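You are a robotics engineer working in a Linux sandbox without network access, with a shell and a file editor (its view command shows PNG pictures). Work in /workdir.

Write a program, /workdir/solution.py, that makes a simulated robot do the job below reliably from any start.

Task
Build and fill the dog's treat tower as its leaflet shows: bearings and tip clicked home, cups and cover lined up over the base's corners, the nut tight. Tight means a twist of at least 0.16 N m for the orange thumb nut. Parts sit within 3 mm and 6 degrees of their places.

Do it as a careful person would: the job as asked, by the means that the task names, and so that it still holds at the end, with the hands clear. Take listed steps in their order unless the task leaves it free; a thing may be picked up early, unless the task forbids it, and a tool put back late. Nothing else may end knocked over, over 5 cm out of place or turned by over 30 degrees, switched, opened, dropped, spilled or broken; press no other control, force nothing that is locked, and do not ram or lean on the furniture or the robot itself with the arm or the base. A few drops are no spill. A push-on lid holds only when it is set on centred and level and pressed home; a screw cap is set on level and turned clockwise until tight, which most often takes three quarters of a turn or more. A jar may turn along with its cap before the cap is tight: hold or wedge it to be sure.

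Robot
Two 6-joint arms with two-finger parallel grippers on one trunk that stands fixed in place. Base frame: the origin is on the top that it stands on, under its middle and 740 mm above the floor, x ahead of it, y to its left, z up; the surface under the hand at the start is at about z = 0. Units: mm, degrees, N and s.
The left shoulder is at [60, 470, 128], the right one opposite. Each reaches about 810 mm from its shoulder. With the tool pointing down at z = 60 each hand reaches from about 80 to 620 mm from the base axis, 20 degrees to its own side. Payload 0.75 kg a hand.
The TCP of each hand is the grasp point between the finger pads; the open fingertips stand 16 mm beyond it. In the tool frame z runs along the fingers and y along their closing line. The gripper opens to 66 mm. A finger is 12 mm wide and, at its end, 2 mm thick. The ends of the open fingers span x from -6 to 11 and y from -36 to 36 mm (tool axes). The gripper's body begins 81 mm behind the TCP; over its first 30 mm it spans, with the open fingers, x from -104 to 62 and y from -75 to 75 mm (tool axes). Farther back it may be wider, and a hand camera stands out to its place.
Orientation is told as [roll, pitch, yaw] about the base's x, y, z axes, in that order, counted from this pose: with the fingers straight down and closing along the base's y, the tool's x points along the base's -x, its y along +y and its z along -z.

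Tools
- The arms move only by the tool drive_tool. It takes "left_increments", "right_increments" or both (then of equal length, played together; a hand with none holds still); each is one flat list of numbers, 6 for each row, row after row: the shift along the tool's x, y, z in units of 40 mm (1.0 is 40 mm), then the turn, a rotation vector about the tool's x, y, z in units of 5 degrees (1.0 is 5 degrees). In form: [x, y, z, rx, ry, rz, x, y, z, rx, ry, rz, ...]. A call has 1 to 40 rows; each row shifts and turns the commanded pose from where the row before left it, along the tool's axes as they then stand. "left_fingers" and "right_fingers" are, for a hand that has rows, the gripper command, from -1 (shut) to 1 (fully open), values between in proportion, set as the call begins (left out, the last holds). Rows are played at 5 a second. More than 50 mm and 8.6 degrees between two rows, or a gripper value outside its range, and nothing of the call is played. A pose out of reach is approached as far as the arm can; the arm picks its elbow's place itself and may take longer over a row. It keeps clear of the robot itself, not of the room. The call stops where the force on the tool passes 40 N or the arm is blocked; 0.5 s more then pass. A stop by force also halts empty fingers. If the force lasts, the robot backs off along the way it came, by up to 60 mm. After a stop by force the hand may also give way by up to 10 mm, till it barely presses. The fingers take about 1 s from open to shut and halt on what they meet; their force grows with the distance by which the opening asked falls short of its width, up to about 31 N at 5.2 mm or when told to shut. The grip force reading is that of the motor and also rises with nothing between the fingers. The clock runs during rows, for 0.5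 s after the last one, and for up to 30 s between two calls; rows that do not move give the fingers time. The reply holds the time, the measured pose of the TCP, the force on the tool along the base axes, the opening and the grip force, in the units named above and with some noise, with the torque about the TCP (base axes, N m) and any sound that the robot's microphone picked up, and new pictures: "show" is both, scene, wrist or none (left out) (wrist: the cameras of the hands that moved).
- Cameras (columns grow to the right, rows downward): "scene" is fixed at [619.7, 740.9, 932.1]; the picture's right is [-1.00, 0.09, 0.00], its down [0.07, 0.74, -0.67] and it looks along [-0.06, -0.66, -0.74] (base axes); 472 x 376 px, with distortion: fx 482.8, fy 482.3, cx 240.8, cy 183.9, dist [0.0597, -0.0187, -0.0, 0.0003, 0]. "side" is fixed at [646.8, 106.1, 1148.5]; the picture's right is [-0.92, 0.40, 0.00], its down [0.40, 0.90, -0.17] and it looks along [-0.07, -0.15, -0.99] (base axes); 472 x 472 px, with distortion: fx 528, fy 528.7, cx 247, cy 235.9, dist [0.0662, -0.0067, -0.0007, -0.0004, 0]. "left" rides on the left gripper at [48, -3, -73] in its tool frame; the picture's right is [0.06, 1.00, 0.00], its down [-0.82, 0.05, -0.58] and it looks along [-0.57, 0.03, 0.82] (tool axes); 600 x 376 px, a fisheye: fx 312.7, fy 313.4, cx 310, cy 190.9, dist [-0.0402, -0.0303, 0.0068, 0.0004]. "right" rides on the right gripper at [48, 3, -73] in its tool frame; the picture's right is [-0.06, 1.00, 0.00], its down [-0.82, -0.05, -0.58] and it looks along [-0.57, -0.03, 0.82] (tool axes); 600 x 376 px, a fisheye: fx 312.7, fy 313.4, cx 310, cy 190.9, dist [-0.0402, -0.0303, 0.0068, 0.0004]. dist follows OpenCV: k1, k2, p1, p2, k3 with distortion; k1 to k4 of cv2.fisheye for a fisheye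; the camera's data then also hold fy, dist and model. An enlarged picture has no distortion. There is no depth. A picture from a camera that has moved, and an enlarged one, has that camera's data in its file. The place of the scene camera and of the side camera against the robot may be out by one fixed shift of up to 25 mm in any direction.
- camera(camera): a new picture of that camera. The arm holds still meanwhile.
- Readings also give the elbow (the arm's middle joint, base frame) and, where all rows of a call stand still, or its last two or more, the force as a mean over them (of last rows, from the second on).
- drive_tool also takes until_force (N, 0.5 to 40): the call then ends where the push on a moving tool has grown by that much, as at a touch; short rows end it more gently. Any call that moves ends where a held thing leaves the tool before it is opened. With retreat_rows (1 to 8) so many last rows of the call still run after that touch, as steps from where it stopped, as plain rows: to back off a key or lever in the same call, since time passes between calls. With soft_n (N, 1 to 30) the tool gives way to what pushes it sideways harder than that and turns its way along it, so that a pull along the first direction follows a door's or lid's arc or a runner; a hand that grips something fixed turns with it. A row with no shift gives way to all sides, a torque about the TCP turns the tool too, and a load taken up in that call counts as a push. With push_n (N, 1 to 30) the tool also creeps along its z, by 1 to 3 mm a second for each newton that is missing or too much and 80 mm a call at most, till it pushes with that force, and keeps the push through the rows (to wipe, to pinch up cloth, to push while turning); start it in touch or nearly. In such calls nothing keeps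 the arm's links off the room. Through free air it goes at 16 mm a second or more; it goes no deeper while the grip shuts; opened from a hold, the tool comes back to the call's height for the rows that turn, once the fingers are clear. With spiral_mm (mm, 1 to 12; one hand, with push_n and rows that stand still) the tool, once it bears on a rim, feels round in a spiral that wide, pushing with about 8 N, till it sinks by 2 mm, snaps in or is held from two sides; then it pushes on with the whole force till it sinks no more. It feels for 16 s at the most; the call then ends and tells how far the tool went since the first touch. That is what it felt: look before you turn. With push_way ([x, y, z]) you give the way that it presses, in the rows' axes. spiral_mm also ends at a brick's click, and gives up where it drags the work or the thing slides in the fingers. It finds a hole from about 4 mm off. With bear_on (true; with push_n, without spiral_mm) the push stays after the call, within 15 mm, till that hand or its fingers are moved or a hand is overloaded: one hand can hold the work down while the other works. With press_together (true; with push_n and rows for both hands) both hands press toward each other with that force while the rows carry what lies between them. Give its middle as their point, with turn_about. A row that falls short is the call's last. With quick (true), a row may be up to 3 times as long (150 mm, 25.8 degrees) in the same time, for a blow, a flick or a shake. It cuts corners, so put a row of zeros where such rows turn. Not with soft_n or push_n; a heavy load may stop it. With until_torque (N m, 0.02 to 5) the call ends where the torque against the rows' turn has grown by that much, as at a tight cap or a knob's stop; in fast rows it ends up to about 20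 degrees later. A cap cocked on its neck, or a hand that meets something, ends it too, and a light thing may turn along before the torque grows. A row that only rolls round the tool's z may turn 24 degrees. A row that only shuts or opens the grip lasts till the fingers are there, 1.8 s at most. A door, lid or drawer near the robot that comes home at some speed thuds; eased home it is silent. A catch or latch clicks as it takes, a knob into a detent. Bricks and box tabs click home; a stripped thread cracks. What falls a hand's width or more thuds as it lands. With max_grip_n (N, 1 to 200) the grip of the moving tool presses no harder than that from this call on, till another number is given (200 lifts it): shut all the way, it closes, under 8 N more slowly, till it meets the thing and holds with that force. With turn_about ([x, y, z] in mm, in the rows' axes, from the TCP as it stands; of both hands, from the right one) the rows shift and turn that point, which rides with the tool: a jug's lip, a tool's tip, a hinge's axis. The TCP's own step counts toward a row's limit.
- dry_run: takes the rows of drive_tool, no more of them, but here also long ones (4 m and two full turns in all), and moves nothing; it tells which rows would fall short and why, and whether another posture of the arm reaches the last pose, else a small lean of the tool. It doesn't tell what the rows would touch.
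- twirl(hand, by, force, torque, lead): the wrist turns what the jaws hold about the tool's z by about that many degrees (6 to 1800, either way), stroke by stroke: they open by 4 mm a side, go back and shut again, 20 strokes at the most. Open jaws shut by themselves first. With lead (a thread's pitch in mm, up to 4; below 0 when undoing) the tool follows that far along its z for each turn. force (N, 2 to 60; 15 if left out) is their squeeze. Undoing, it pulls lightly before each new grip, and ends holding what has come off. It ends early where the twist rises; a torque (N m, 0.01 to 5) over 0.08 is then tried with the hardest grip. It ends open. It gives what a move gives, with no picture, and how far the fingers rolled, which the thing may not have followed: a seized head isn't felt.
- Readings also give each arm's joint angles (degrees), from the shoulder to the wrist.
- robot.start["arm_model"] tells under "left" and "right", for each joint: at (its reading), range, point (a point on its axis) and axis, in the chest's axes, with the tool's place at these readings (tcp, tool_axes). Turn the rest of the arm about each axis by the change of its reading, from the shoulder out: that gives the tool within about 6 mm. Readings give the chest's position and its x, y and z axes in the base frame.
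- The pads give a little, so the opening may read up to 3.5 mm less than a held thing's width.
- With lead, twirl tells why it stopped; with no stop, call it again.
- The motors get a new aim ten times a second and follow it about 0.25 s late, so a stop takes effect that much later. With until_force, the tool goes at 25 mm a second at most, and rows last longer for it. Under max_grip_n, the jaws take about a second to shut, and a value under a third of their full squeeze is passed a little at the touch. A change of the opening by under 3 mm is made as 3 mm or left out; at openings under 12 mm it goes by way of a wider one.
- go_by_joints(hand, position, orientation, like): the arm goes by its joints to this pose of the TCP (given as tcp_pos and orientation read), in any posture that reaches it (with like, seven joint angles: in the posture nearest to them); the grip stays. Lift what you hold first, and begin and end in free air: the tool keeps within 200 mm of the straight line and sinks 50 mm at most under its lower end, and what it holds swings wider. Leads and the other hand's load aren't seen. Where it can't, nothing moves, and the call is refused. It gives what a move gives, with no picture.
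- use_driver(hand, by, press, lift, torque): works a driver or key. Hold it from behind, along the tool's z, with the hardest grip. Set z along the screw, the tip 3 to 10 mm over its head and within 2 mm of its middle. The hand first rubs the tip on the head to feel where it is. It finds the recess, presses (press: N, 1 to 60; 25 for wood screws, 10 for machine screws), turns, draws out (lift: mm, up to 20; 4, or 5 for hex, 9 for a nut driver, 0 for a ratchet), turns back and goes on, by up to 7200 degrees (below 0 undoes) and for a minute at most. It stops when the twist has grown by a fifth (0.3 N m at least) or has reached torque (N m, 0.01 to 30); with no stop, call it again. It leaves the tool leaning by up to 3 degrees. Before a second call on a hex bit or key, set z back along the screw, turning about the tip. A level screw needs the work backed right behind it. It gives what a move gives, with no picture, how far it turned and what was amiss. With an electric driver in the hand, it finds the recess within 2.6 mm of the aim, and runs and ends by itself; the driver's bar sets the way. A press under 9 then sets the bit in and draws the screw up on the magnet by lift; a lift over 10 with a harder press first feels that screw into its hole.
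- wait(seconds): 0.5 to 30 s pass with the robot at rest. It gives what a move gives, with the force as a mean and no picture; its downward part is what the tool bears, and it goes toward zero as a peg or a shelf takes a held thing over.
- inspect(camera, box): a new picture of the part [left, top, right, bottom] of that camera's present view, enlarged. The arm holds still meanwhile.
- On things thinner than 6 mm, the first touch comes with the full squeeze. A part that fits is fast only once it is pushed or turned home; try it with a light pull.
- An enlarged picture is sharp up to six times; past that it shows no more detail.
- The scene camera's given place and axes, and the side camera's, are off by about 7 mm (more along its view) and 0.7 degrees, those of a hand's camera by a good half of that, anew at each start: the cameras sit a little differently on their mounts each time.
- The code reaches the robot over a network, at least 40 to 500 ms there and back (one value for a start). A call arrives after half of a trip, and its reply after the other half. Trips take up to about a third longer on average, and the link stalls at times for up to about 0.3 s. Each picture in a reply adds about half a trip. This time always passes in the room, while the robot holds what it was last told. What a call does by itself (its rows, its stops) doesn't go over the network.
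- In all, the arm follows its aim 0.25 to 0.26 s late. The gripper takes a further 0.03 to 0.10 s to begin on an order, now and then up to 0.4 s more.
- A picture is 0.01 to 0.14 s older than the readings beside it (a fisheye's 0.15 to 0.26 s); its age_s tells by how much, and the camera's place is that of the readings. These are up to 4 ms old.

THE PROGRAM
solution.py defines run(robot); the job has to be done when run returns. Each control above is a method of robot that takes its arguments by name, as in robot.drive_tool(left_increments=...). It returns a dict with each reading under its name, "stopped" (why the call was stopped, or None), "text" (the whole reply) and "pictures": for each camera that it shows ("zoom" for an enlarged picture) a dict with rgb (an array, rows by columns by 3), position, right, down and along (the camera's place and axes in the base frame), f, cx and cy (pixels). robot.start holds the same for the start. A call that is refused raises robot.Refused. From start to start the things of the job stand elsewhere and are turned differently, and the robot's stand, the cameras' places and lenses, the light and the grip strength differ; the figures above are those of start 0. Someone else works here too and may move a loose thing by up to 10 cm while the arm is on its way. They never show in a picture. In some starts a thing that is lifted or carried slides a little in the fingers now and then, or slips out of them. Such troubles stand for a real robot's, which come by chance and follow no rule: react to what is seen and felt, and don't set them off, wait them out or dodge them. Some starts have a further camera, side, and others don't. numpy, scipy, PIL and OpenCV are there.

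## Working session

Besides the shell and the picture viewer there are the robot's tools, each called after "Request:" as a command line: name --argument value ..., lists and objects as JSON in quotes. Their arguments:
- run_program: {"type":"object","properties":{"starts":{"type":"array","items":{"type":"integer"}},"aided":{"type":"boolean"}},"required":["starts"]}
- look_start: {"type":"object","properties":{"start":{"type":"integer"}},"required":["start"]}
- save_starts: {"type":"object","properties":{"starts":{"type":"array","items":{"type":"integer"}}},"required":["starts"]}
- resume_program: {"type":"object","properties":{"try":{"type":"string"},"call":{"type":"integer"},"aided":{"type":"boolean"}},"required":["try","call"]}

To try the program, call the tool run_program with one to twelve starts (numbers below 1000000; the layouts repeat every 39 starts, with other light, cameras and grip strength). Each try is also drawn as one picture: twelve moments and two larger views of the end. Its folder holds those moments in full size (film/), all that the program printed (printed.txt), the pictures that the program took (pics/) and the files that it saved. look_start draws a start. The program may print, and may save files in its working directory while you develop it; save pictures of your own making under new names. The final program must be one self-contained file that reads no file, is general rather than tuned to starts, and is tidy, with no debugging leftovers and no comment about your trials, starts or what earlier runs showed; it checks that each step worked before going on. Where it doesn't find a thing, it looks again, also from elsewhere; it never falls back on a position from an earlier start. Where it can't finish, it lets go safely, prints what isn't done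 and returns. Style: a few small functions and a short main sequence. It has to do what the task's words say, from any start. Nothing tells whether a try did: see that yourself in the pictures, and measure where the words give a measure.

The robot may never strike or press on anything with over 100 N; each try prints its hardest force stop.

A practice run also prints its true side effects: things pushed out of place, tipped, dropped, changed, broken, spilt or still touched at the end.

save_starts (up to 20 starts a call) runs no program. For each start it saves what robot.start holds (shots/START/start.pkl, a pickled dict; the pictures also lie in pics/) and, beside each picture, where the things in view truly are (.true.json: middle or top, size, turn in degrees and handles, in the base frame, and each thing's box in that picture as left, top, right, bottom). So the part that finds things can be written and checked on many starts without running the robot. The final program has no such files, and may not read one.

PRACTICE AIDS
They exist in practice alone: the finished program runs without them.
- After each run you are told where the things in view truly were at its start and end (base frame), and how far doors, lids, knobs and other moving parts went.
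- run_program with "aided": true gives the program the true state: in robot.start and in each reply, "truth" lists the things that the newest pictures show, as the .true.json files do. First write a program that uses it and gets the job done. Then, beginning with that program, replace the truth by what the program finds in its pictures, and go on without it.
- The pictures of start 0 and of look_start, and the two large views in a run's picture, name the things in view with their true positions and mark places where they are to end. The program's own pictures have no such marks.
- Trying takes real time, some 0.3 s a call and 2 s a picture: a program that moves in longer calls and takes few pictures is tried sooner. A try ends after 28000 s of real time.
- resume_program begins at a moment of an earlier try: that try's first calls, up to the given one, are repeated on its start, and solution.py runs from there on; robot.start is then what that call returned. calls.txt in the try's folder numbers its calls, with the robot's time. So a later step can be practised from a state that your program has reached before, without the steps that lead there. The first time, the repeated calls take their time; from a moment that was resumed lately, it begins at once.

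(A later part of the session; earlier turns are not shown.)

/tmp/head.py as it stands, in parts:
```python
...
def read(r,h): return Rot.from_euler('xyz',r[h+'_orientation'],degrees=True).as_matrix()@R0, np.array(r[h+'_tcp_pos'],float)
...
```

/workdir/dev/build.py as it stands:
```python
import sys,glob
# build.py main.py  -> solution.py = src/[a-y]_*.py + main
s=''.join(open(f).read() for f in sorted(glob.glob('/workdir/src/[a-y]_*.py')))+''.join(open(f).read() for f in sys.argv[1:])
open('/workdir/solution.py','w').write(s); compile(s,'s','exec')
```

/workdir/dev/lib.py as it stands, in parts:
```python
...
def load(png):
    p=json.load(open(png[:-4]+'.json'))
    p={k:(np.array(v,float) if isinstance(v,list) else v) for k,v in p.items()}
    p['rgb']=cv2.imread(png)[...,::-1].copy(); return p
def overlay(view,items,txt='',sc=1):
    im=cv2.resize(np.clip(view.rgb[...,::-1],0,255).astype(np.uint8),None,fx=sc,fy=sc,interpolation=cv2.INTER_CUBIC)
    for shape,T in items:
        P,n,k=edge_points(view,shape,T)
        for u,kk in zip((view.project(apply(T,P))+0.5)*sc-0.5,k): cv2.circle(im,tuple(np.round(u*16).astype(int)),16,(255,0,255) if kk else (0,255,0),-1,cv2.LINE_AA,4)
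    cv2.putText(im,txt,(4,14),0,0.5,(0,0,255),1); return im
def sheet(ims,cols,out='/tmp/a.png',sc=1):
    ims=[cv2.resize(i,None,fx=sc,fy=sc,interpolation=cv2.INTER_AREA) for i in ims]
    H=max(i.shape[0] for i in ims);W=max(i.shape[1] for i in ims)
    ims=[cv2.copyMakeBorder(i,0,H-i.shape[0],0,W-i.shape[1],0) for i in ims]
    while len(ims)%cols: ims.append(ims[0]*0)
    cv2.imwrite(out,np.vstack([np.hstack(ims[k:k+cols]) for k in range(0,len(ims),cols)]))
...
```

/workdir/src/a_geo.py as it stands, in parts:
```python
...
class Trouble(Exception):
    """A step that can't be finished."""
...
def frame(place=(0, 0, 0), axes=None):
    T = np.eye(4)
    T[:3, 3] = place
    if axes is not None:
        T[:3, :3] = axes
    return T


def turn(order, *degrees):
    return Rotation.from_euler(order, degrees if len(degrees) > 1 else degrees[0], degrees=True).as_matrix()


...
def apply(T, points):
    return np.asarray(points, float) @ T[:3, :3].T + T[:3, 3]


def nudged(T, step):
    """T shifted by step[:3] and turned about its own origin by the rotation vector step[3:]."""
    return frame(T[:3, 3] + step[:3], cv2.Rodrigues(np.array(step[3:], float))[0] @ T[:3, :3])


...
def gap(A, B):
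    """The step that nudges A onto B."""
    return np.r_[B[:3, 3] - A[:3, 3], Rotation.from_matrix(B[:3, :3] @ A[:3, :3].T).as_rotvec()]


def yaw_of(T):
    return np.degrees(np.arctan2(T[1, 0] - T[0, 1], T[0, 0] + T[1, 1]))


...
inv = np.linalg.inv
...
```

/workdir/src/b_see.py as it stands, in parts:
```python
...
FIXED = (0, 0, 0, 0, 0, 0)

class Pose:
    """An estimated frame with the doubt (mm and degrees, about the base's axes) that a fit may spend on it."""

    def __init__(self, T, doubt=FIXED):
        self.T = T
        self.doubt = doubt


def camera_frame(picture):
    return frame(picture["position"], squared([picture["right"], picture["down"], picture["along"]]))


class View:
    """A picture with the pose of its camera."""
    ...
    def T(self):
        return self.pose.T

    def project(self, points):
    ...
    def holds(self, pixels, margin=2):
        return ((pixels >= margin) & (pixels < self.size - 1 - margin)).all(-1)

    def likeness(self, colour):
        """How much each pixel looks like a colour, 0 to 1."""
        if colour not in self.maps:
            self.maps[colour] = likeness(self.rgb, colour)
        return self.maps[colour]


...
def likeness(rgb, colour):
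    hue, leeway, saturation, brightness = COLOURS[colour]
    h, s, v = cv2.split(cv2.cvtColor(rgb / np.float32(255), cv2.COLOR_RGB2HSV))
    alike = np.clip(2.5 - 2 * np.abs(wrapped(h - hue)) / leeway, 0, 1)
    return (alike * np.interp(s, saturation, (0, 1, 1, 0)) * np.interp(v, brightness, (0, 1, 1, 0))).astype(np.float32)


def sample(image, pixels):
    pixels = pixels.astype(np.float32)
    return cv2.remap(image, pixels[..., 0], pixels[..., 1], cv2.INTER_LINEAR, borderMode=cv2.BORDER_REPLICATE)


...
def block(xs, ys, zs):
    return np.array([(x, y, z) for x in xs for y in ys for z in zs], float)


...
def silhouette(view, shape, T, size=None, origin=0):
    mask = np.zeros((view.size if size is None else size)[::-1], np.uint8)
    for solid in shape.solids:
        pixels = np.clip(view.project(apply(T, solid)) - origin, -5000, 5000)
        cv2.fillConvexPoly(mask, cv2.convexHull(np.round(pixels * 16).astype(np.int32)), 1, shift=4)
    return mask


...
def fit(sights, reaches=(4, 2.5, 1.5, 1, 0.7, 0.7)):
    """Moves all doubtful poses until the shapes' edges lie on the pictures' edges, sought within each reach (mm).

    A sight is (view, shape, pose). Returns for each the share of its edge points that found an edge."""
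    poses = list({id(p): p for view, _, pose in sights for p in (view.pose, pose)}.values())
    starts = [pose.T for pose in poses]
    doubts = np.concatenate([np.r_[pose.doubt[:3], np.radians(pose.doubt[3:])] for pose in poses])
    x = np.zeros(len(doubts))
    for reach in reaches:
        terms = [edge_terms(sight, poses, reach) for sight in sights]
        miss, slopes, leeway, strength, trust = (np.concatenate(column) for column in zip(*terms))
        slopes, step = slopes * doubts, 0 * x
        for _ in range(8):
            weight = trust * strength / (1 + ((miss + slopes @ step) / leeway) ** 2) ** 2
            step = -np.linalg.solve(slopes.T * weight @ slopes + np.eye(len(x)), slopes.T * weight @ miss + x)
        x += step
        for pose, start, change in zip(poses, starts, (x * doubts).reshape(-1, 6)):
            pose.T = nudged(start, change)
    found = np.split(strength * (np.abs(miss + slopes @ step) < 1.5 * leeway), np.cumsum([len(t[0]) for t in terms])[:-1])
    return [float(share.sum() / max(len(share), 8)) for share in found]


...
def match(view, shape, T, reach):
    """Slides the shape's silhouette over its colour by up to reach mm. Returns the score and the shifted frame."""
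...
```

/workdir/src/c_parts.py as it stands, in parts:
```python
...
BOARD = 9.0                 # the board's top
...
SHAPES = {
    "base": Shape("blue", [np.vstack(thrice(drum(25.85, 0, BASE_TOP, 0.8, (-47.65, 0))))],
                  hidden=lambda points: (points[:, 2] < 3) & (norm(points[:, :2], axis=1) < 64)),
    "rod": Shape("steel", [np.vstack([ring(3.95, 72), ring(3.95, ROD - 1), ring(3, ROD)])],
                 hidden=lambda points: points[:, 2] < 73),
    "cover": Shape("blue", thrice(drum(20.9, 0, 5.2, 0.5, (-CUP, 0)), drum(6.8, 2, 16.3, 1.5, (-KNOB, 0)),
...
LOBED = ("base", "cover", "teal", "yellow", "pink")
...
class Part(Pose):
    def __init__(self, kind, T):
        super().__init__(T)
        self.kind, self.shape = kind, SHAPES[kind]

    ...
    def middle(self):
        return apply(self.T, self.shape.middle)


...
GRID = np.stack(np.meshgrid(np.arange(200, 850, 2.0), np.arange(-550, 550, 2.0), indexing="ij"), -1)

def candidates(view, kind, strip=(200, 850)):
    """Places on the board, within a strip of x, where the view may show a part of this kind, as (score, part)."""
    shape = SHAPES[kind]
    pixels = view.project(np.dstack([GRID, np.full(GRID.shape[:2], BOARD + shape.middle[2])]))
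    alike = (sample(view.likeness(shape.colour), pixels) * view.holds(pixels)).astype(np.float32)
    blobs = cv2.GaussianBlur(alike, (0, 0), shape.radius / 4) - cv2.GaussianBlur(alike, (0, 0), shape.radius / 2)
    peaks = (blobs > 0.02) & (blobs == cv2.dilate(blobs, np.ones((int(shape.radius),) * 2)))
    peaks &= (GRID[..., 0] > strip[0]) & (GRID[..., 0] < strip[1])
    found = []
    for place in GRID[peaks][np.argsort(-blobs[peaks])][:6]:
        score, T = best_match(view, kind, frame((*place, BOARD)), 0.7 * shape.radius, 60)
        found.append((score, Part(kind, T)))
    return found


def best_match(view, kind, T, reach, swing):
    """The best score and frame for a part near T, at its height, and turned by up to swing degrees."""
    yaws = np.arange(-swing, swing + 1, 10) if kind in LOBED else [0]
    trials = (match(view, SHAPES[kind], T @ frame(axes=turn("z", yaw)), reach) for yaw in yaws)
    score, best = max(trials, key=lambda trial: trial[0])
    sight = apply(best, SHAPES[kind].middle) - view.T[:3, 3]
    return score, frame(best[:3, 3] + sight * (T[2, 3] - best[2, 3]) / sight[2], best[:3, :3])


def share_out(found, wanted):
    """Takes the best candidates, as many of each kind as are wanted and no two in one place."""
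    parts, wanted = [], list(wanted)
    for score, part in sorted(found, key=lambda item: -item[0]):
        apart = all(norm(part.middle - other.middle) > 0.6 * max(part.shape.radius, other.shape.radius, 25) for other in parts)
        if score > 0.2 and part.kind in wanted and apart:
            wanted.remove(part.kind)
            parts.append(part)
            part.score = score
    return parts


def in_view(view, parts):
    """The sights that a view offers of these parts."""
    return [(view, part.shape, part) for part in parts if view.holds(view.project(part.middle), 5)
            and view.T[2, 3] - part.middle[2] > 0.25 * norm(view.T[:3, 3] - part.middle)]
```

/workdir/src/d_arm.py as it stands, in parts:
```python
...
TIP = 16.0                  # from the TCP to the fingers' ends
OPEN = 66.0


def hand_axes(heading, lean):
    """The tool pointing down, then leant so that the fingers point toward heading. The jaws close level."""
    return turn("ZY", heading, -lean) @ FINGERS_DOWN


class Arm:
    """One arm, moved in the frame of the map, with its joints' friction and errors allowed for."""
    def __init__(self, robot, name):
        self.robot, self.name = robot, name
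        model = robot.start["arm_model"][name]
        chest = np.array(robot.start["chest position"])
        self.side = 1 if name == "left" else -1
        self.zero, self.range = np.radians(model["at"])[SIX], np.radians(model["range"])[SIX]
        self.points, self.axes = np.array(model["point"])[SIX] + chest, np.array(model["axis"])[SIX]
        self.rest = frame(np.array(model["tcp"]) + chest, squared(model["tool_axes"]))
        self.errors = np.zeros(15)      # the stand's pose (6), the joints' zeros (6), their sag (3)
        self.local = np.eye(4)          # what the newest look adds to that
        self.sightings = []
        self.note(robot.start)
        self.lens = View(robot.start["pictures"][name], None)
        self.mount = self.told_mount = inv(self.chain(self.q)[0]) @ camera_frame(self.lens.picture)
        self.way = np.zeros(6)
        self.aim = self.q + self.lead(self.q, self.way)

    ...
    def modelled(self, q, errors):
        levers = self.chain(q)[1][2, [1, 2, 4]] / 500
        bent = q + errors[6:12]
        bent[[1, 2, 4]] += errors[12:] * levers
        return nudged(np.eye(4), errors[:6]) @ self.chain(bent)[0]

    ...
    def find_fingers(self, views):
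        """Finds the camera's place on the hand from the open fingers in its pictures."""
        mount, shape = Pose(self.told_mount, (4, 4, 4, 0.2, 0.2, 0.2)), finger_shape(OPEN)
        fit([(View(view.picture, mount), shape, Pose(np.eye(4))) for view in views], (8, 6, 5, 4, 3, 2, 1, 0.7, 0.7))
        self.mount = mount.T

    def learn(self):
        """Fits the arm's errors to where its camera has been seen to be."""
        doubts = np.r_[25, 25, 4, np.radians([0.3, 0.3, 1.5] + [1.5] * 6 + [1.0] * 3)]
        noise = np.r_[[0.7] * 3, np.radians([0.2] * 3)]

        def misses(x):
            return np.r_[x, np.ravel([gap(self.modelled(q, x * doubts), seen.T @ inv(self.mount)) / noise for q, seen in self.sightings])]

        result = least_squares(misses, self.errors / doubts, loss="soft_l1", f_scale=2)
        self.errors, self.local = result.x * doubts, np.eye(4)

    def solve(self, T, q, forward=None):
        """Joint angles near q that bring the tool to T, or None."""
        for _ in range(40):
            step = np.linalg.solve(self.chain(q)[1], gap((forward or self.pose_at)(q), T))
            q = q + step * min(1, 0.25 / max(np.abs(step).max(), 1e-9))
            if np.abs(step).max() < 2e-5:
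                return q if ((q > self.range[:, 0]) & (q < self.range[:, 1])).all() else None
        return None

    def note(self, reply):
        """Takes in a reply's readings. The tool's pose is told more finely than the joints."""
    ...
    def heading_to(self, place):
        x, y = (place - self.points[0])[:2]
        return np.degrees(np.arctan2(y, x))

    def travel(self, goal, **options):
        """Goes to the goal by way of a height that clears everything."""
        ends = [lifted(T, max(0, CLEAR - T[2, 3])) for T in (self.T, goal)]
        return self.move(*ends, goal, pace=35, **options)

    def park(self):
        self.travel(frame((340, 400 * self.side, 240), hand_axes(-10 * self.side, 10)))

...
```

```bash
cd /workdir && cat > /tmp/v.py <<'E'
exec(open('/workdir/dev/lib.py').read())
L=pickle.load(open('runs/009_start5/log.pkl','rb')); P=[Part(k,T) for k,T in L[-1]]
V=[View(p,Pose(T)) for p,T in L[:-1]]
print([v.size for v in V[:4]])
sheet([overlay(v,[(s,p.T) for _,s,p in in_view(v,P)],str(i)) for i,v in enumerate(V) if i in (0,1,2,3,4,5,6,8,9,11,15,17)],3)
E
python3 /tmp/v.py
```

```text
[array([472, 376]), array([472, 376]), array([472, 376]), array([472, 376])]
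```

View /tmp/a.png

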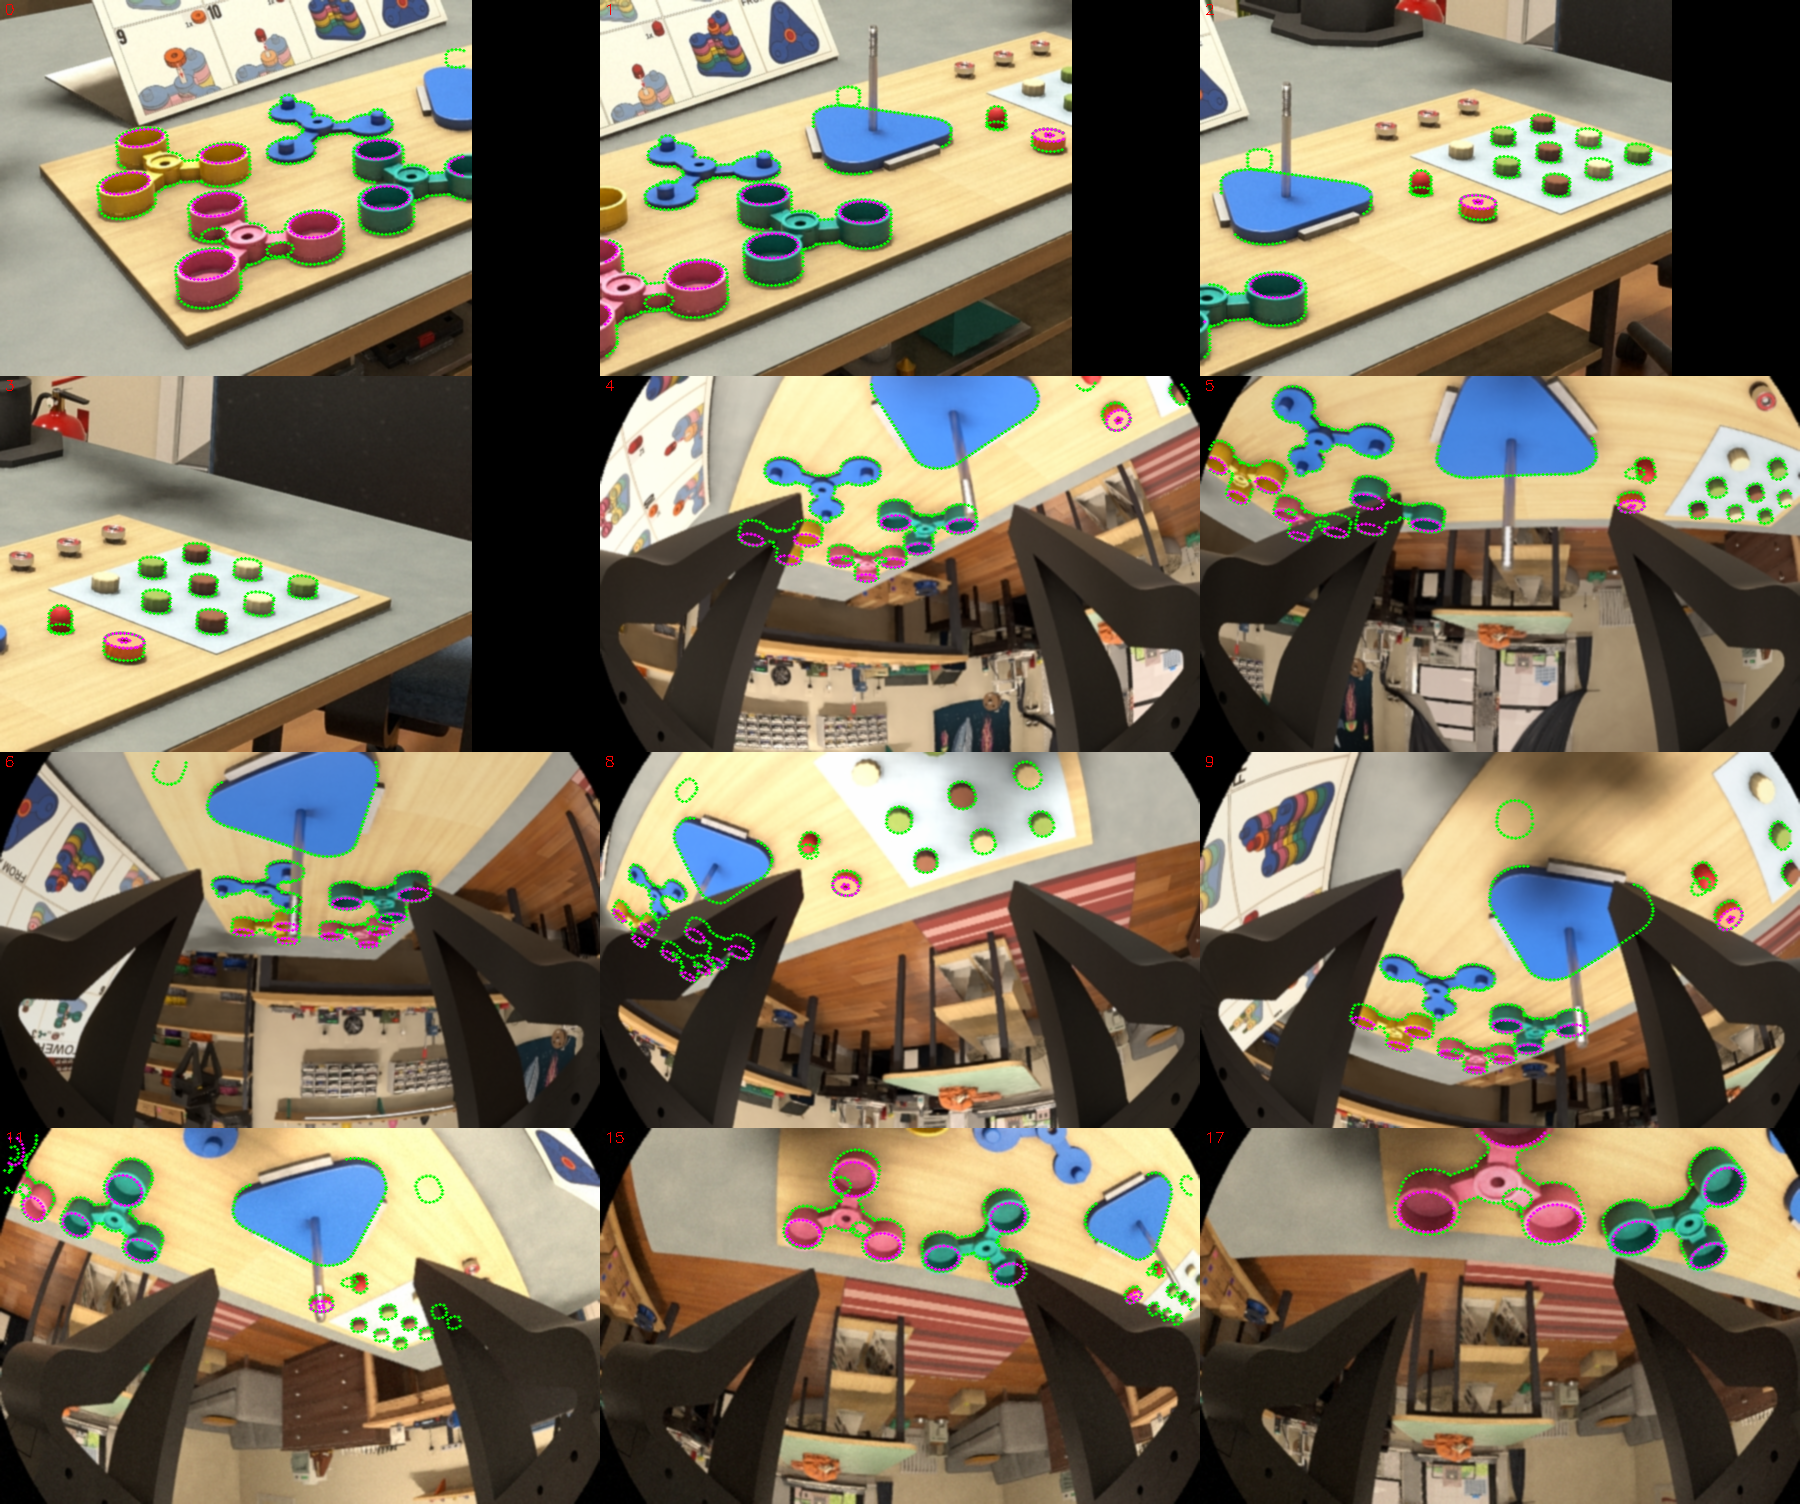

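```bash
cd /workdir && python3 - <<'E'
s=open('src/b_see.py').read()
i=s.index('class Pose:'); j=s.index('def camera_frame')
s=s[:i]+'''class Pose:
    """An estimated frame with the doubt (mm and degrees, about the base's axes) that a fit may spend on it.

    sway tells how it moves with the 30 errors of the two arms, for a pose that rides on one."""

    def __init__(self, T, doubt=FIXED, sway=np.zeros((6, 30))):
        self.T, self.doubt, self.sway = T, doubt, sway


'''+s[j:]
s=s.replace('''    doubts = np.concatenate([np.r_[pose.doubt[:3], np.radians(pose.doubt[3:])] for pose in poses])
    x = np.zeros(len(doubts))
''','''    doubts = np.concatenate([np.r_[pose.doubt[:3], np.radians(pose.doubt[3:])] for pose in poses])
    doubts = np.c_[np.diag(doubts), np.vstack([pose.sway for pose in poses])]
    x = np.zeros(doubts.shape[1])
''').replace("slopes * doubts, 0 * x","slopes @ doubts, 0 * x").replace("(x * doubts).reshape(-1, 6)","(doubts @ x).reshape(-1, 6)")
open('src/b_see.py','w').write(s)

s=open('src/d_arm.py').read()
s=s.replace('''        doubts = np.r_[25, 25, 4, np.radians([0.3, 0.3, 1.5] + [1.5] * 6 + [1.0] * 3)]
        noise''','''        noise''').replace("x * doubts), seen","x * ERRORS), seen").replace("self.errors / doubts","self.errors / ERRORS").replace("result.x * doubts","result.x * ERRORS")
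s=s.replace('''OPEN = 66.0
''','''OPEN = 66.0
CLEAR = 185.0               # a height of the TCP at which what it carries clears the rod
# how large an arm's errors may be: its stand's pose in the map (6), its joints' zeros (6), their sag (3)
ERRORS = np.r_[25, 25, 4, np.radians([0.3, 0.3, 1.5] + [1.5] * 6 + [1.0] * 3)]
''').replace('''np.zeros(15)      # the stand's pose (6), the joints' zeros (6), their sag (3)''','np.zeros(15)').replace("np.eye(4)          # what the newest look adds to that","np.eye(4)      # what the newest look adds to the errors")
s=s.replace('''    def solve(self''','''    def tie(self, q, pose):
        """Puts a camera's pose where the arm's errors have it, and lets it move with them."""
        pose.T, pose.doubt, pose.sway = self.modelled(q, self.errors) @ self.mount, (0.5, 0.5, 0.5, 0.1, 0.1, 0.1), np.zeros((6, 30))
        for k, change in enumerate(np.diag(ERRORS) / 100):
            pose.sway[:, k + 15 * (self.side > 0)] = 100 * gap(pose.T, self.modelled(q, self.errors + change) @ self.mount)

    def solve(self''')
s=s.replace('''    def travel(self''','''    def facing(self, target, swing, lean, distance, above=0.3):
        """The tool's frame that has the target that far from the camera, a little above its picture's middle."""
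        axes = hand_axes(self.heading_to(target) + swing, lean)
        return frame(target - axes @ apply(self.mount, distance * np.array([0, -np.sin(above), np.cos(above)])), axes)

    def travel(self''')
open('src/d_arm.py','w').write(s)

s=open('src/c_parts.py').read()
i=s.index('def candidates'); j=s.index('def best_match')
s=s[:i]+'''def candidates(view, kind, strip=(200, 850), known=()):
    """Parts of this kind that the view may show on the board, within a strip of x and apart from the known ones."""
    shape = SHAPES[kind]
    free = np.ones(view.size[::-1], np.float32)
    for part in known:
        free[cv2.dilate(silhouette(view, part.shape, part.T), np.ones((7, 7))) > 0] = 0
    pixels = view.project(np.dstack([GRID, np.full(GRID.shape[:2], BOARD + shape.middle[2])]))
    alike = (sample(view.likeness(shape.colour) * free, pixels) * view.holds(pixels)).astype(np.float32)
    blobs = cv2.GaussianBlur(alike, (0, 0), shape.radius / 4) - cv2.GaussianBlur(alike, (0, 0), shape.radius / 2)
    peaks = (blobs > 0.02) & (blobs == cv2.dilate(blobs, np.ones((int(shape.radius),) * 2)))
    peaks &= (GRID[..., 0] > strip[0]) & (GRID[..., 0] < strip[1])
    found = []
    for place in GRID[peaks][np.argsort(-blobs[peaks])][:6]:
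        part = Part(kind, frame((*place, BOARD)))
        part.score, part.T = best_match(view, kind, part.T, 0.7 * shape.radius, 60)
        if part.score > 0.15 and in_view(view, [part]):
            part.doubt = (3, 3, 0, 0, 0, 5) if kind in LOBED else (3, 3, 3, 0, 0, 0)
            part.score *= fit([(view, shape, part)], (3, 2, 1.5, 1))[0]
            part.doubt = FIXED
            found.append(part)
    return found


'''+s[j:]
s=s.replace('''    for score, part in sorted(found, key=lambda item: -item[0]):''','''    for part in sorted(found, key=lambda part: -part.score):''').replace("if score > 0.2 and","if part.score > 0.15 and").replace("            part.score = score\n","")
s=s.replace("self.kind, self.shape = kind, SHAPES[kind]","self.kind, self.shape, self.score = kind, SHAPES[kind], 0.0")
open('src/c_parts.py','w').write(s)
E
cat > src/e_bench.py <<'E'


# ---------------------------------------------------------------- the bench: both arms, the cameras and a map of the parts

SMALL = ["nut", "tip"] + 3 * ["bearing", "liver", "spinach", "oat"]


def outline_of(parts, margin=0.0):
    """Points that enclose some parts."""
    points = np.vstack([apply(part.T, np.vstack(part.shape.solids)) for part in parts])
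    return np.vstack([points + margin * step for step in (*np.eye(3), *-np.eye(3))])


class Bench:
    def __init__(self, robot):
        self.robot = robot
        self.arms = self.left, self.right = Arm(robot, "left"), Arm(robot, "right")
        picture = robot.start["pictures"]["scene"]
        self.scene = View(picture, Pose(camera_frame(picture)))
        self.loose, self.tower = [], []

    def picture(self, camera, view, points=None):
        """A new picture from the camera that the view stands for, enlarged to some points if these are given."""
        if points is None:
            reply = self.robot.camera(camera=camera)
        else:
            pixels = view.project(points)
            low, high = np.clip(pixels.min(0), 0, view.size - 24), np.clip(pixels.max(0), 24, view.size)
            reply = self.robot.inspect(camera=camera, box=np.r_[np.minimum(low, high - 24), high].round().astype(int).tolist())
        for arm in self.arms:
            arm.note(reply)
        return reply["pictures"][camera if points is None else "zoom"]

    def scene_view(self, points=None):
        return View(self.picture("scene", self.scene, points), self.scene.pose)

    def hand_view(self, arm, points=None):
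        arm.lens.pose = Pose(arm.T @ arm.mount)
        picture = self.picture(arm.name, arm.lens, points)
        return View(picture, Pose(arm.T @ arm.mount))

    def survey(self):
        """Maps the large parts, and with them the scene camera and both arms."""
        for arm in self.arms:
            arm.park()
        whole = self.scene_view()
        parts = share_out([part for kind in LOBED for part in candidates(whole, kind)], LOBED)
        if len(parts) < len(LOBED):
            raise Trouble("not all of the large parts are to be seen")
        self.base = next(part for part in parts if part.kind == "base")
        self.loose, self.tower = [part for part in parts if part is not self.base], [self.base]
        views = [self.scene_view(outline_of([part], 20)) for part in parts]
        self.adjust(views, parts, (8, 6, 4, 3, 2, 1.5, 1))
        for arm in self.arms:
            views += self.tour(arm, parts)
        for _ in range(2):
            for arm in self.arms:
                for q, pose in arm.sightings:
                    arm.tie(q, pose)
            self.adjust(views, parts, (4, 3, 2, 1.5, 1, 1))
            for arm in self.arms:
                arm.learn()
        spread = outline_of(parts)[:, 0]
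        self.strip = (spread.min() - 30, spread.max() + 40)
        self.dbg = views

    def adjust(self, views, parts, reaches):
        """Fits the parts' places and the cameras' poses to all views at once."""
        self.scene.pose.doubt = (15, 15, 15, 1, 1, 1)
        for part in parts:
            part.doubt = (8, 8, 0, 0, 0, 8)
        fit([sight for view in views for sight in in_view(view, parts)], reaches)
        for pose in parts + [self.scene.pose]:
            pose.doubt = FIXED

    def tour(self, arm, parts):
        """Looks at the parts from several sides to learn the arm's errors. Returns the views."""
        stops = [(self.base, 0, 22, 270), (self.base, 42, 38, 225), (self.base, -42, 38, 225), (self.base, 0, 32, 220)]
        stops += [(part, 0, 12, 220) for part in parts if part.middle[1] * arm.side > 100]
        views = []
        for part, swing, lean, distance in stops:
            arm.travel(arm.facing(part.middle, swing, lean, distance), still=3)
            view = self.hand_view(arm)
            view.pose.T = nudged(view.pose.T, gap(match(view, part.shape, part.T, 20 if views else 70)[1], part.T))
            view.pose.doubt = (15, 15, 15, 4, 4, 4)
            if fit([(view, part.shape, part)], (10, 7, 5, 3, 2))[0] > 0.4:
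                fit(in_view(view, parts), (7, 5, 3, 2, 1.5, 1))
                views.append(view)
                arm.sightings.append((arm.q, view.pose))
                arm.find_fingers(views)
                arm.learn()
        arm.park()
        if len(views) < 2:
            raise Trouble(f"the {arm.name} hand's camera doesn't find the base")
        return views

    def search(self, arm, wanted):
        """Looks over the arm's half of the board for small parts."""
        views = []
        for y in (110, 270):
            area = block(self.strip, arm.side * (y + np.array([-110, 110])), (0, 30))
            views.append(self.scene_view(area))
        for y in (110, 270):
            for x in (self.strip[0] + 90, self.strip[1] - 100):
                arm.travel(arm.facing(np.array([x, arm.side * y, BOARD]), 0, 8, 260), still=3)
                views.append(self.hand_view(arm))
        arm.park()
        self.dbg2 = views
        return share_out([part for view in views for kind in set(wanted) for part in candidates(view, kind, self.strip, self.tower + self.loose)], wanted)
E
cat > dev/rec.py <<'E'
import pickle,time
np.set_printoptions(precision=2,suppress=True,linewidth=170)
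class Rec:
    """dev: records every call"""
    def __init__(s,robot): s.r=robot; s.start=robot.start; s.Refused=robot.Refused; s.log=[('start',{},robot.start)]
    def __getattr__(s,n):
        f=getattr(s.r,n)
        def g(**k):
            r=f(**k); s.log.append((n,k,r)); return r
        return g
    def save(s): pickle.dump(s.log,open('log.pkl','wb'))
E
cat >> dev/lib.py <<'E'
class Replay:
    """returns recorded pictures in order; moves teleport to the next picture's readings"""
    Refused=RuntimeError
    def __init__(s,run):
        s.log=pickle.load(open(f'/workdir/runs/{run}/log.pkl','rb')); s.start=s.log[0][2]; s.pics=[e for e in s.log[1:] if e[2].get('pictures')]; s.i=0
    def drive_tool(s,**k): return {**s.pics[min(s.i,len(s.pics)-1)][2],'stopped':None}
    go_by_joints=wait=drive_tool
    def camera(s,**k): s.i+=1; return s.pics[s.i-1][2]
    inspect=camera
E
cat > dev/x2.py <<'E'
def report(B,S):
    o=B.base.T[:3,3]-(505,-10,9); Y=turn('z',-yaw_of(B.base.T))
    f=lambda p:(Y@(p.T[:3,3]-B.base.T[:3,3])+(505,-10,9))
    print('cpu',round(time.process_time()),*[f'{p.kind[:3]}{f(p)[:2].round(1)}' for p in B.loose],len(S),*[f'{p.kind[:3]}{p.score:.2f}' for p in S[-4:]])
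    for A in B.arms:
        E=np.array([gap(A.modelled(q,A.errors),s.T@inv(A.mount)) for q,s in A.sightings])
        print(A.name,len(E),'rms',E.std(0)*[1,1,1,57,57,57],'err',A.errors[:3].round(),np.degrees(A.errors[3:]).round(1))
def run(robot):
    robot=Rec(robot); B=Bench(robot)
    try:
        B.survey(); S=B.search(B.left,SMALL); report(B,S)
    finally: robot.save()
E
python3 dev/build.py dev/rec.py dev/x2.py
```

```text
(no output)
```

Request:
run_program --starts '[4,5,20,30,37]'

```text
start 4: the program crashed; ended at 6 s after 3 calls; force stops 0; side effects: none; picture: runs/010_start4/film.png
truly, at the start (base frame, mm): cup tier middle [601.0, -170.0, 19.0], turned 90.0 degrees; liver treat middle [625.0, 195.0, 17.0], turned 90.0 degrees; liver treat middle [570.0, 255.0, 17.0], turned 140.0 degrees; liver treat middle [515.0, 315.0, 17.0], turned -170.0 degrees; cup tier middle [455.0, -315.0, 19.0], turned 90.0 degrees; spinach treat middle [570.0, 195.0, 17.0], turned 115.0 degrees; spinach treat middle [515.0, 255.0, 17.0], turned 165.0 degrees; spinach treat middle [625.0, 315.0, 17.0], turned -145.0 degrees; cup tier middle [601.0, -315.0, 19.0], turned 90.0 degrees; oat treat middle [515.0, 195.0, 17.0], turned 140.0 degrees; oat treat middle [625.0, 255.0, 17.0], turned -170.0 degrees; oat treat middle [570.0, 315.0, 17.0], turned -120.0 degrees; treat tower cover middle [455.0, -170.0, 17.0], turned 90.0 degrees; skate bearing middle [430.0, 180.0, 19.0], turned 90.0 degrees; skate bearing middle [430.0, 240.0, 19.0], turned 90.0 degrees; skate bearing middle [430.0, 300.0, 19.0], turned 90.0 degrees
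truly, at the end (base frame, mm): cup tier middle [601.0, -170.0, 19.0], turned 90.0 degrees; liver treat middle [625.0, 195.0, 17.0], turned 90.0 degrees; liver treat middle [570.0, 255.0, 17.0], turned 140.0 degrees; liver treat middle [515.0, 315.0, 17.0], turned -170.0 degrees; cup tier middle [455.0, -315.0, 19.0], turned 90.0 degrees; spinach treat middle [570.0, 195.0, 17.0], turned 115.0 degrees; spinach treat middle [515.0, 255.0, 17.0], turned 165.0 degrees; spinach treat middle [625.0, 315.0, 17.0], turned -145.0 degrees; cup tier middle [601.0, -315.0, 19.0], turned 90.0 degrees; oat treat middle [515.0, 195.0, 17.0], turned 140.0 degrees; oat treat middle [625.0, 255.0, 17.0], turned -170.0 degrees; oat treat middle [570.0, 315.0, 17.0], turned -120.0 degrees; treat tower cover middle [455.0, -170.0, 17.0], turned 90.0 degrees; skate bearing middle [430.0, 180.0, 19.0], turned 90.0 degrees; skate bearing middle [430.0, 240.0, 19.0], turned 90.0 degrees; skate bearing middle [430.0, 300.0, 19.0], turned 90.0 degrees
Traceback (most recent call last):
  File "solution.py", line 736, in run
    B.survey(); S=B.search(B.left,SMALL); report(B,S)
    ~~~~~~~~^^
  File "solution.py", line 651, in survey
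    whole = self.scene_view()
  File "solution.py", line 640, in scene_view
    return View(self.picture("scene", self.scene, points), self.scene.pose)
                ~~~~~~~~~~~~^^^^^^^^^^^^^^^^^^^^^^^^^^^^^
  File "solution.py", line 636, in picture
    arm.note(reply)
    ~~~~~~~~^^^^^^^
  File "solution.py", line 499, in note
    told = frame(reply[name + "_tcp_pos"], turn("xyz", *reply[name + "_orientation"]) @ FINGERS_DOWN)
                 ~~~~~^^^^^^^^^^^^^^^^^^^
KeyError: 'left_tcp_pos'

start 5: the program crashed; ended at 5 s after 3 calls; force stops 0; side effects: none; picture: runs/010_start5/film.png
truly, at the start (base frame, mm): cup tier middle [601.0, -170.0, 19.0], turned 90.0 degrees; liver treat middle [625.0, 195.0, 17.0], turned 90.0 degrees; liver treat middle [570.0, 255.0, 17.0], turned 140.0 degrees; liver treat middle [515.0, 315.0, 17.0], turned -170.0 degrees; cup tier middle [455.0, -315.0, 19.0], turned 90.0 degrees; spinach treat middle [570.0, 195.0, 17.0], turned 115.0 degrees; spinach treat middle [515.0, 255.0, 17.0], turned 165.0 degrees; spinach treat middle [625.0, 315.0, 17.0], turned -145.0 degrees; cup tier middle [601.0, -315.0, 19.0], turned 90.0 degrees; oat treat middle [515.0, 195.0, 17.0], turned 140.0 degrees; oat treat middle [625.0, 255.0, 17.0], turned -170.0 degrees; oat treat middle [570.0, 315.0, 17.0], turned -120.0 degrees; treat tower cover middle [455.0, -170.0, 17.0], turned 90.0 degrees; skate bearing middle [430.0, 180.0, 19.0], turned 90.0 degrees; skate bearing middle [430.0, 240.0, 19.0], turned 90.0 degrees; skate bearing middle [430.0, 300.0, 19.0], turned 90.0 degrees
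truly, at the end (base frame, mm): cup tier middle [601.0, -170.0, 19.0], turned 90.0 degrees; liver treat middle [625.0, 195.0, 17.0], turned 90.0 degrees; liver treat middle [570.0, 255.0, 17.0], turned 140.0 degrees; liver treat middle [515.0, 315.0, 17.0], turned -170.0 degrees; cup tier middle [455.0, -315.0, 19.0], turned 90.0 degrees; spinach treat middle [570.0, 195.0, 17.0], turned 115.0 degrees; spinach treat middle [515.0, 255.0, 17.0], turned 165.0 degrees; spinach treat middle [625.0, 315.0, 17.0], turned -145.0 degrees; cup tier middle [601.0, -315.0, 19.0], turned 90.0 degrees; oat treat middle [515.0, 195.0, 17.0], turned 140.0 degrees; oat treat middle [625.0, 255.0, 17.0], turned -170.0 degrees; oat treat middle [570.0, 315.0, 17.0], turned -120.0 degrees; treat tower cover middle [455.0, -170.0, 17.0], turned 90.0 degrees; skate bearing middle [430.0, 180.0, 19.0], turned 90.0 degrees; skate bearing middle [430.0, 240.0, 19.0], turned 90.0 degrees; skate bearing middle [430.0, 300.0, 19.0], turned 90.0 degrees
Traceback (most recent call last):
  File "solution.py", line 736, in run
    B.survey(); S=B.search(B.left,SMALL); report(B,S)
    ~~~~~~~~^^
  File "solution.py", line 651, in survey
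    whole = self.scene_view()
  File "solution.py", line 640, in scene_view
    return View(self.picture("scene", self.scene, points), self.scene.pose)
                ~~~~~~~~~~~~^^^^^^^^^^^^^^^^^^^^^^^^^^^^^
  File "solution.py", line 636, in picture
    arm.note(reply)
    ~~~~~~~~^^^^^^^
  File "solution.py", line 499, in note
    told = frame(reply[name + "_tcp_pos"], turn("xyz", *reply[name + "_orientation"]) @ FINGERS_DOWN)
                 ~~~~~^^^^^^^^^^^^^^^^^^^
KeyError: 'left_tcp_pos'

start 20: the program crashed; ended at 5 s after 3 calls; force stops 0; side effects: none; picture: runs/010_start20/film.png
truly, at the start (base frame, mm): cup tier middle [601.0, -170.0, 19.0], turned 90.0 degrees; liver treat middle [625.0, 195.0, 17.0], turned 90.0 degrees; liver treat middle [570.0, 255.0, 17.0], turned 140.0 degrees; liver treat middle [515.0, 315.0, 17.0], turned -170.0 degrees; cup tier middle [455.0, -315.0, 19.0], turned 90.0 degrees; spinach treat middle [570.0, 195.0, 17.0], turned 115.0 degrees; spinach treat middle [515.0, 255.0, 17.0], turned 165.0 degrees; spinach treat middle [625.0, 315.0, 17.0], turned -145.0 degrees; cup tier middle [601.0, -315.0, 19.0], turned 90.0 degrees; oat treat middle [515.0, 195.0, 17.0], turned 140.0 degrees; oat treat middle [625.0, 255.0, 17.0], turned -170.0 degrees; oat treat middle [570.0, 315.0, 17.0], turned -120.0 degrees; treat tower cover middle [455.0, -170.0, 17.0], turned 90.0 degrees; skate bearing middle [430.0, 180.0, 19.0], turned 90.0 degrees; skate bearing middle [430.0, 240.0, 19.0], turned 90.0 degrees; skate bearing middle [430.0, 300.0, 19.0], turned 90.0 degrees
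truly, at the end (base frame, mm): cup tier middle [601.0, -170.0, 19.0], turned 90.0 degrees; liver treat middle [625.0, 195.0, 17.0], turned 90.0 degrees; liver treat middle [570.0, 255.0, 17.0], turned 140.0 degrees; liver treat middle [515.0, 315.0, 17.0], turned -170.0 degrees; cup tier middle [455.0, -315.0, 19.0], turned 90.0 degrees; spinach treat middle [570.0, 195.0, 17.0], turned 115.0 degrees; spinach treat middle [515.0, 255.0, 17.0], turned 165.0 degrees; spinach treat middle [625.0, 315.0, 17.0], turned -145.0 degrees; cup tier middle [601.0, -315.0, 19.0], turned 90.0 degrees; oat treat middle [515.0, 195.0, 17.0], turned 140.0 degrees; oat treat middle [625.0, 255.0, 17.0], turned -170.0 degrees; oat treat middle [570.0, 315.0, 17.0], turned -120.0 degrees; treat tower cover middle [455.0, -170.0, 17.0], turned 90.0 degrees; skate bearing middle [430.0, 180.0, 19.0], turned 90.0 degrees; skate bearing middle [430.0, 240.0, 19.0], turned 90.0 degrees; skate bearing middle [430.0, 300.0, 19.0], turned 90.0 degrees
Traceback (most recent call last):
  File "solution.py", line 736, in run
    B.survey(); S=B.search(B.left,SMALL); report(B,S)
    ~~~~~~~~^^
  File "solution.py", line 651, in survey
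    whole = self.scene_view()
  File "solution.py", line 640, in scene_view
    return View(self.picture("scene", self.scene, points), self.scene.pose)
                ~~~~~~~~~~~~^^^^^^^^^^^^^^^^^^^^^^^^^^^^^
  File "solution.py", line 636, in picture
    arm.note(reply)
    ~~~~~~~~^^^^^^^
  File "solution.py", line 499, in note
    told = frame(reply[name + "_tcp_pos"], turn("xyz", *reply[name + "_orientation"]) @ FINGERS_DOWN)
                 ~~~~~^^^^^^^^^^^^^^^^^^^
KeyError: 'left_tcp_pos'

start 30: the program crashed; ended at 6 s after 3 calls; force stops 0; side effects: none; picture: runs/010_start30/film.png
truly, at the start (base frame, mm): cup tier middle [601.0, -170.0, 19.0], turned 90.0 degrees; liver treat middle [625.0, 195.0, 17.0], turned 90.0 degrees; liver treat middle [570.0, 255.0, 17.0], turned 140.0 degrees; liver treat middle [515.0, 315.0, 17.0], turned -170.0 degrees; cup tier middle [455.0, -315.0, 19.0], turned 90.0 degrees; spinach treat middle [570.0, 195.0, 17.0], turned 115.0 degrees; spinach treat middle [515.0, 255.0, 17.0], turned 165.0 degrees; spinach treat middle [625.0, 315.0, 17.0], turned -145.0 degrees; cup tier middle [601.0, -315.0, 19.0], turned 90.0 degrees; oat treat middle [515.0, 195.0, 17.0], turned 140.0 degrees; oat treat middle [625.0, 255.0, 17.0], turned -170.0 degrees; oat treat middle [570.0, 315.0, 17.0], turned -120.0 degrees; treat tower cover middle [455.0, -170.0, 17.0], turned 90.0 degrees; skate bearing middle [430.0, 180.0, 19.0], turned 90.0 degrees; skate bearing middle [430.0, 240.0, 19.0], turned 90.0 degrees; skate bearing middle [430.0, 300.0, 19.0], turned 90.0 degrees
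truly, at the end (base frame, mm): cup tier middle [601.0, -170.0, 19.0], turned 90.0 degrees; liver treat middle [625.0, 195.0, 17.0], turned 90.0 degrees; liver treat middle [570.0, 255.0, 17.0], turned 140.0 degrees; liver treat middle [515.0, 315.0, 17.0], turned -170.0 degrees; cup tier middle [455.0, -315.0, 19.0], turned 90.0 degrees; spinach treat middle [570.0, 195.0, 17.0], turned 115.0 degrees; spinach treat middle [515.0, 255.0, 17.0], turned 165.0 degrees; spinach treat middle [625.0, 315.0, 17.0], turned -145.0 degrees; cup tier middle [601.0, -315.0, 19.0], turned 90.0 degrees; oat treat middle [515.0, 195.0, 17.0], turned 140.0 degrees; oat treat middle [625.0, 255.0, 17.0], turned -170.0 degrees; oat treat middle [570.0, 315.0, 17.0], turned -120.0 degrees; treat tower cover middle [455.0, -170.0, 17.0], turned 90.0 degrees; skate bearing middle [430.0, 180.0, 19.0], turned 90.0 degrees; skate bearing middle [430.0, 240.0, 19.0], turned 90.0 degrees; skate bearing middle [430.0, 300.0, 19.0], turned 90.0 degrees
Traceback (most recent call last):
  File "solution.py", line 736, in run
    B.survey(); S=B.search(B.left,SMALL); report(B,S)
    ~~~~~~~~^^
  File "solution.py", line 651, in survey
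    whole = self.scene_view()
  File "solution.py", line 640, in scene_view
    return View(self.picture("scene", self.scene, points), self.scene.pose)
                ~~~~~~~~~~~~^^^^^^^^^^^^^^^^^^^^^^^^^^^^^
  File "solution.py", line 636, in picture
    arm.note(reply)
    ~~~~~~~~^^^^^^^
  File "solution.py", line 499, in note
    told = frame(reply[name + "_tcp_pos"], turn("xyz", *reply[name + "_orientation"]) @ FINGERS_DOWN)
                 ~~~~~^^^^^^^^^^^^^^^^^^^
KeyError: 'left_tcp_pos'

start 37: the program crashed; ended at 6 s after 3 calls; force stops 0; side effects: none; picture: runs/010_start37/film.png
truly, at the start (base frame, mm): cup tier middle [601.0, -170.0, 19.0], turned 90.0 degrees; liver treat middle [625.0, 195.0, 17.0], turned 90.0 degrees; liver treat middle [570.0, 255.0, 17.0], turned 140.0 degrees; liver treat middle [515.0, 315.0, 17.0], turned -170.0 degrees; cup tier middle [455.0, -315.0, 19.0], turned 90.0 degrees; spinach treat middle [570.0, 195.0, 17.0], turned 115.0 degrees; spinach treat middle [515.0, 255.0, 17.0], turned 165.0 degrees; spinach treat middle [625.0, 315.0, 17.0], turned -145.0 degrees; cup tier middle [601.0, -315.0, 19.0], turned 90.0 degrees; oat treat middle [515.0, 195.0, 17.0], turned 140.0 degrees; oat treat middle [625.0, 255.0, 17.0], turned -170.0 degrees; oat treat middle [570.0, 315.0, 17.0], turned -120.0 degrees; treat tower cover middle [455.0, -170.0, 17.0], turned 90.0 degrees; skate bearing middle [430.0, 180.0, 19.0], turned 90.0 degrees; skate bearing middle [430.0, 240.0, 19.0], turned 90.0 degrees; skate bearing middle [430.0, 300.0, 19.0], turned 90.0 degrees
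truly, at the end (base frame, mm): cup tier middle [601.0, -170.0, 19.0], turned 90.0 degrees; liver treat middle [625.0, 195.0, 17.0], turned 90.0 degrees; liver treat middle [570.0, 255.0, 17.0], turned 140.0 degrees; liver treat middle [515.0, 315.0, 17.0], turned -170.0 degrees; cup tier middle [455.0, -315.0, 19.0], turned 90.0 degrees; spinach treat middle [570.0, 195.0, 17.0], turned 115.0 degrees; spinach treat middle [515.0, 255.0, 17.0], turned 165.0 degrees; spinach treat middle [625.0, 315.0, 17.0], turned -145.0 degrees; cup tier middle [601.0, -315.0, 19.0], turned 90.0 degrees; oat treat middle [515.0, 195.0, 17.0], turned 140.0 degrees; oat treat middle [625.0, 255.0, 17.0], turned -170.0 degrees; oat treat middle [570.0, 315.0, 17.0], turned -120.0 degrees; treat tower cover middle [455.0, -170.0, 17.0], turned 90.0 degrees; skate bearing middle [430.0, 180.0, 19.0], turned 90.0 degrees; skate bearing middle [430.0, 240.0, 19.0], turned 90.0 degrees; skate bearing middle [430.0, 300.0, 19.0], turned 90.0 degrees
Traceback (most recent call last):
  File "solution.py", line 736, in run
    B.survey(); S=B.search(B.left,SMALL); report(B,S)
    ~~~~~~~~^^
  File "solution.py", line 651, in survey
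    whole = self.scene_view()
  File "solution.py", line 640, in scene_view
    return View(self.picture("scene", self.scene, points), self.scene.pose)
                ~~~~~~~~~~~~^^^^^^^^^^^^^^^^^^^^^^^^^^^^^
  File "solution.py", line 636, in picture
    arm.note(reply)
    ~~~~~~~~^^^^^^^
  File "solution.py", line 499, in note
    told = frame(reply[name + "_tcp_pos"], turn("xyz", *reply[name + "_orientation"]) @ FINGERS_DOWN)
                 ~~~~~^^^^^^^^^^^^^^^^^^^
KeyError: 'left_tcp_pos'
```

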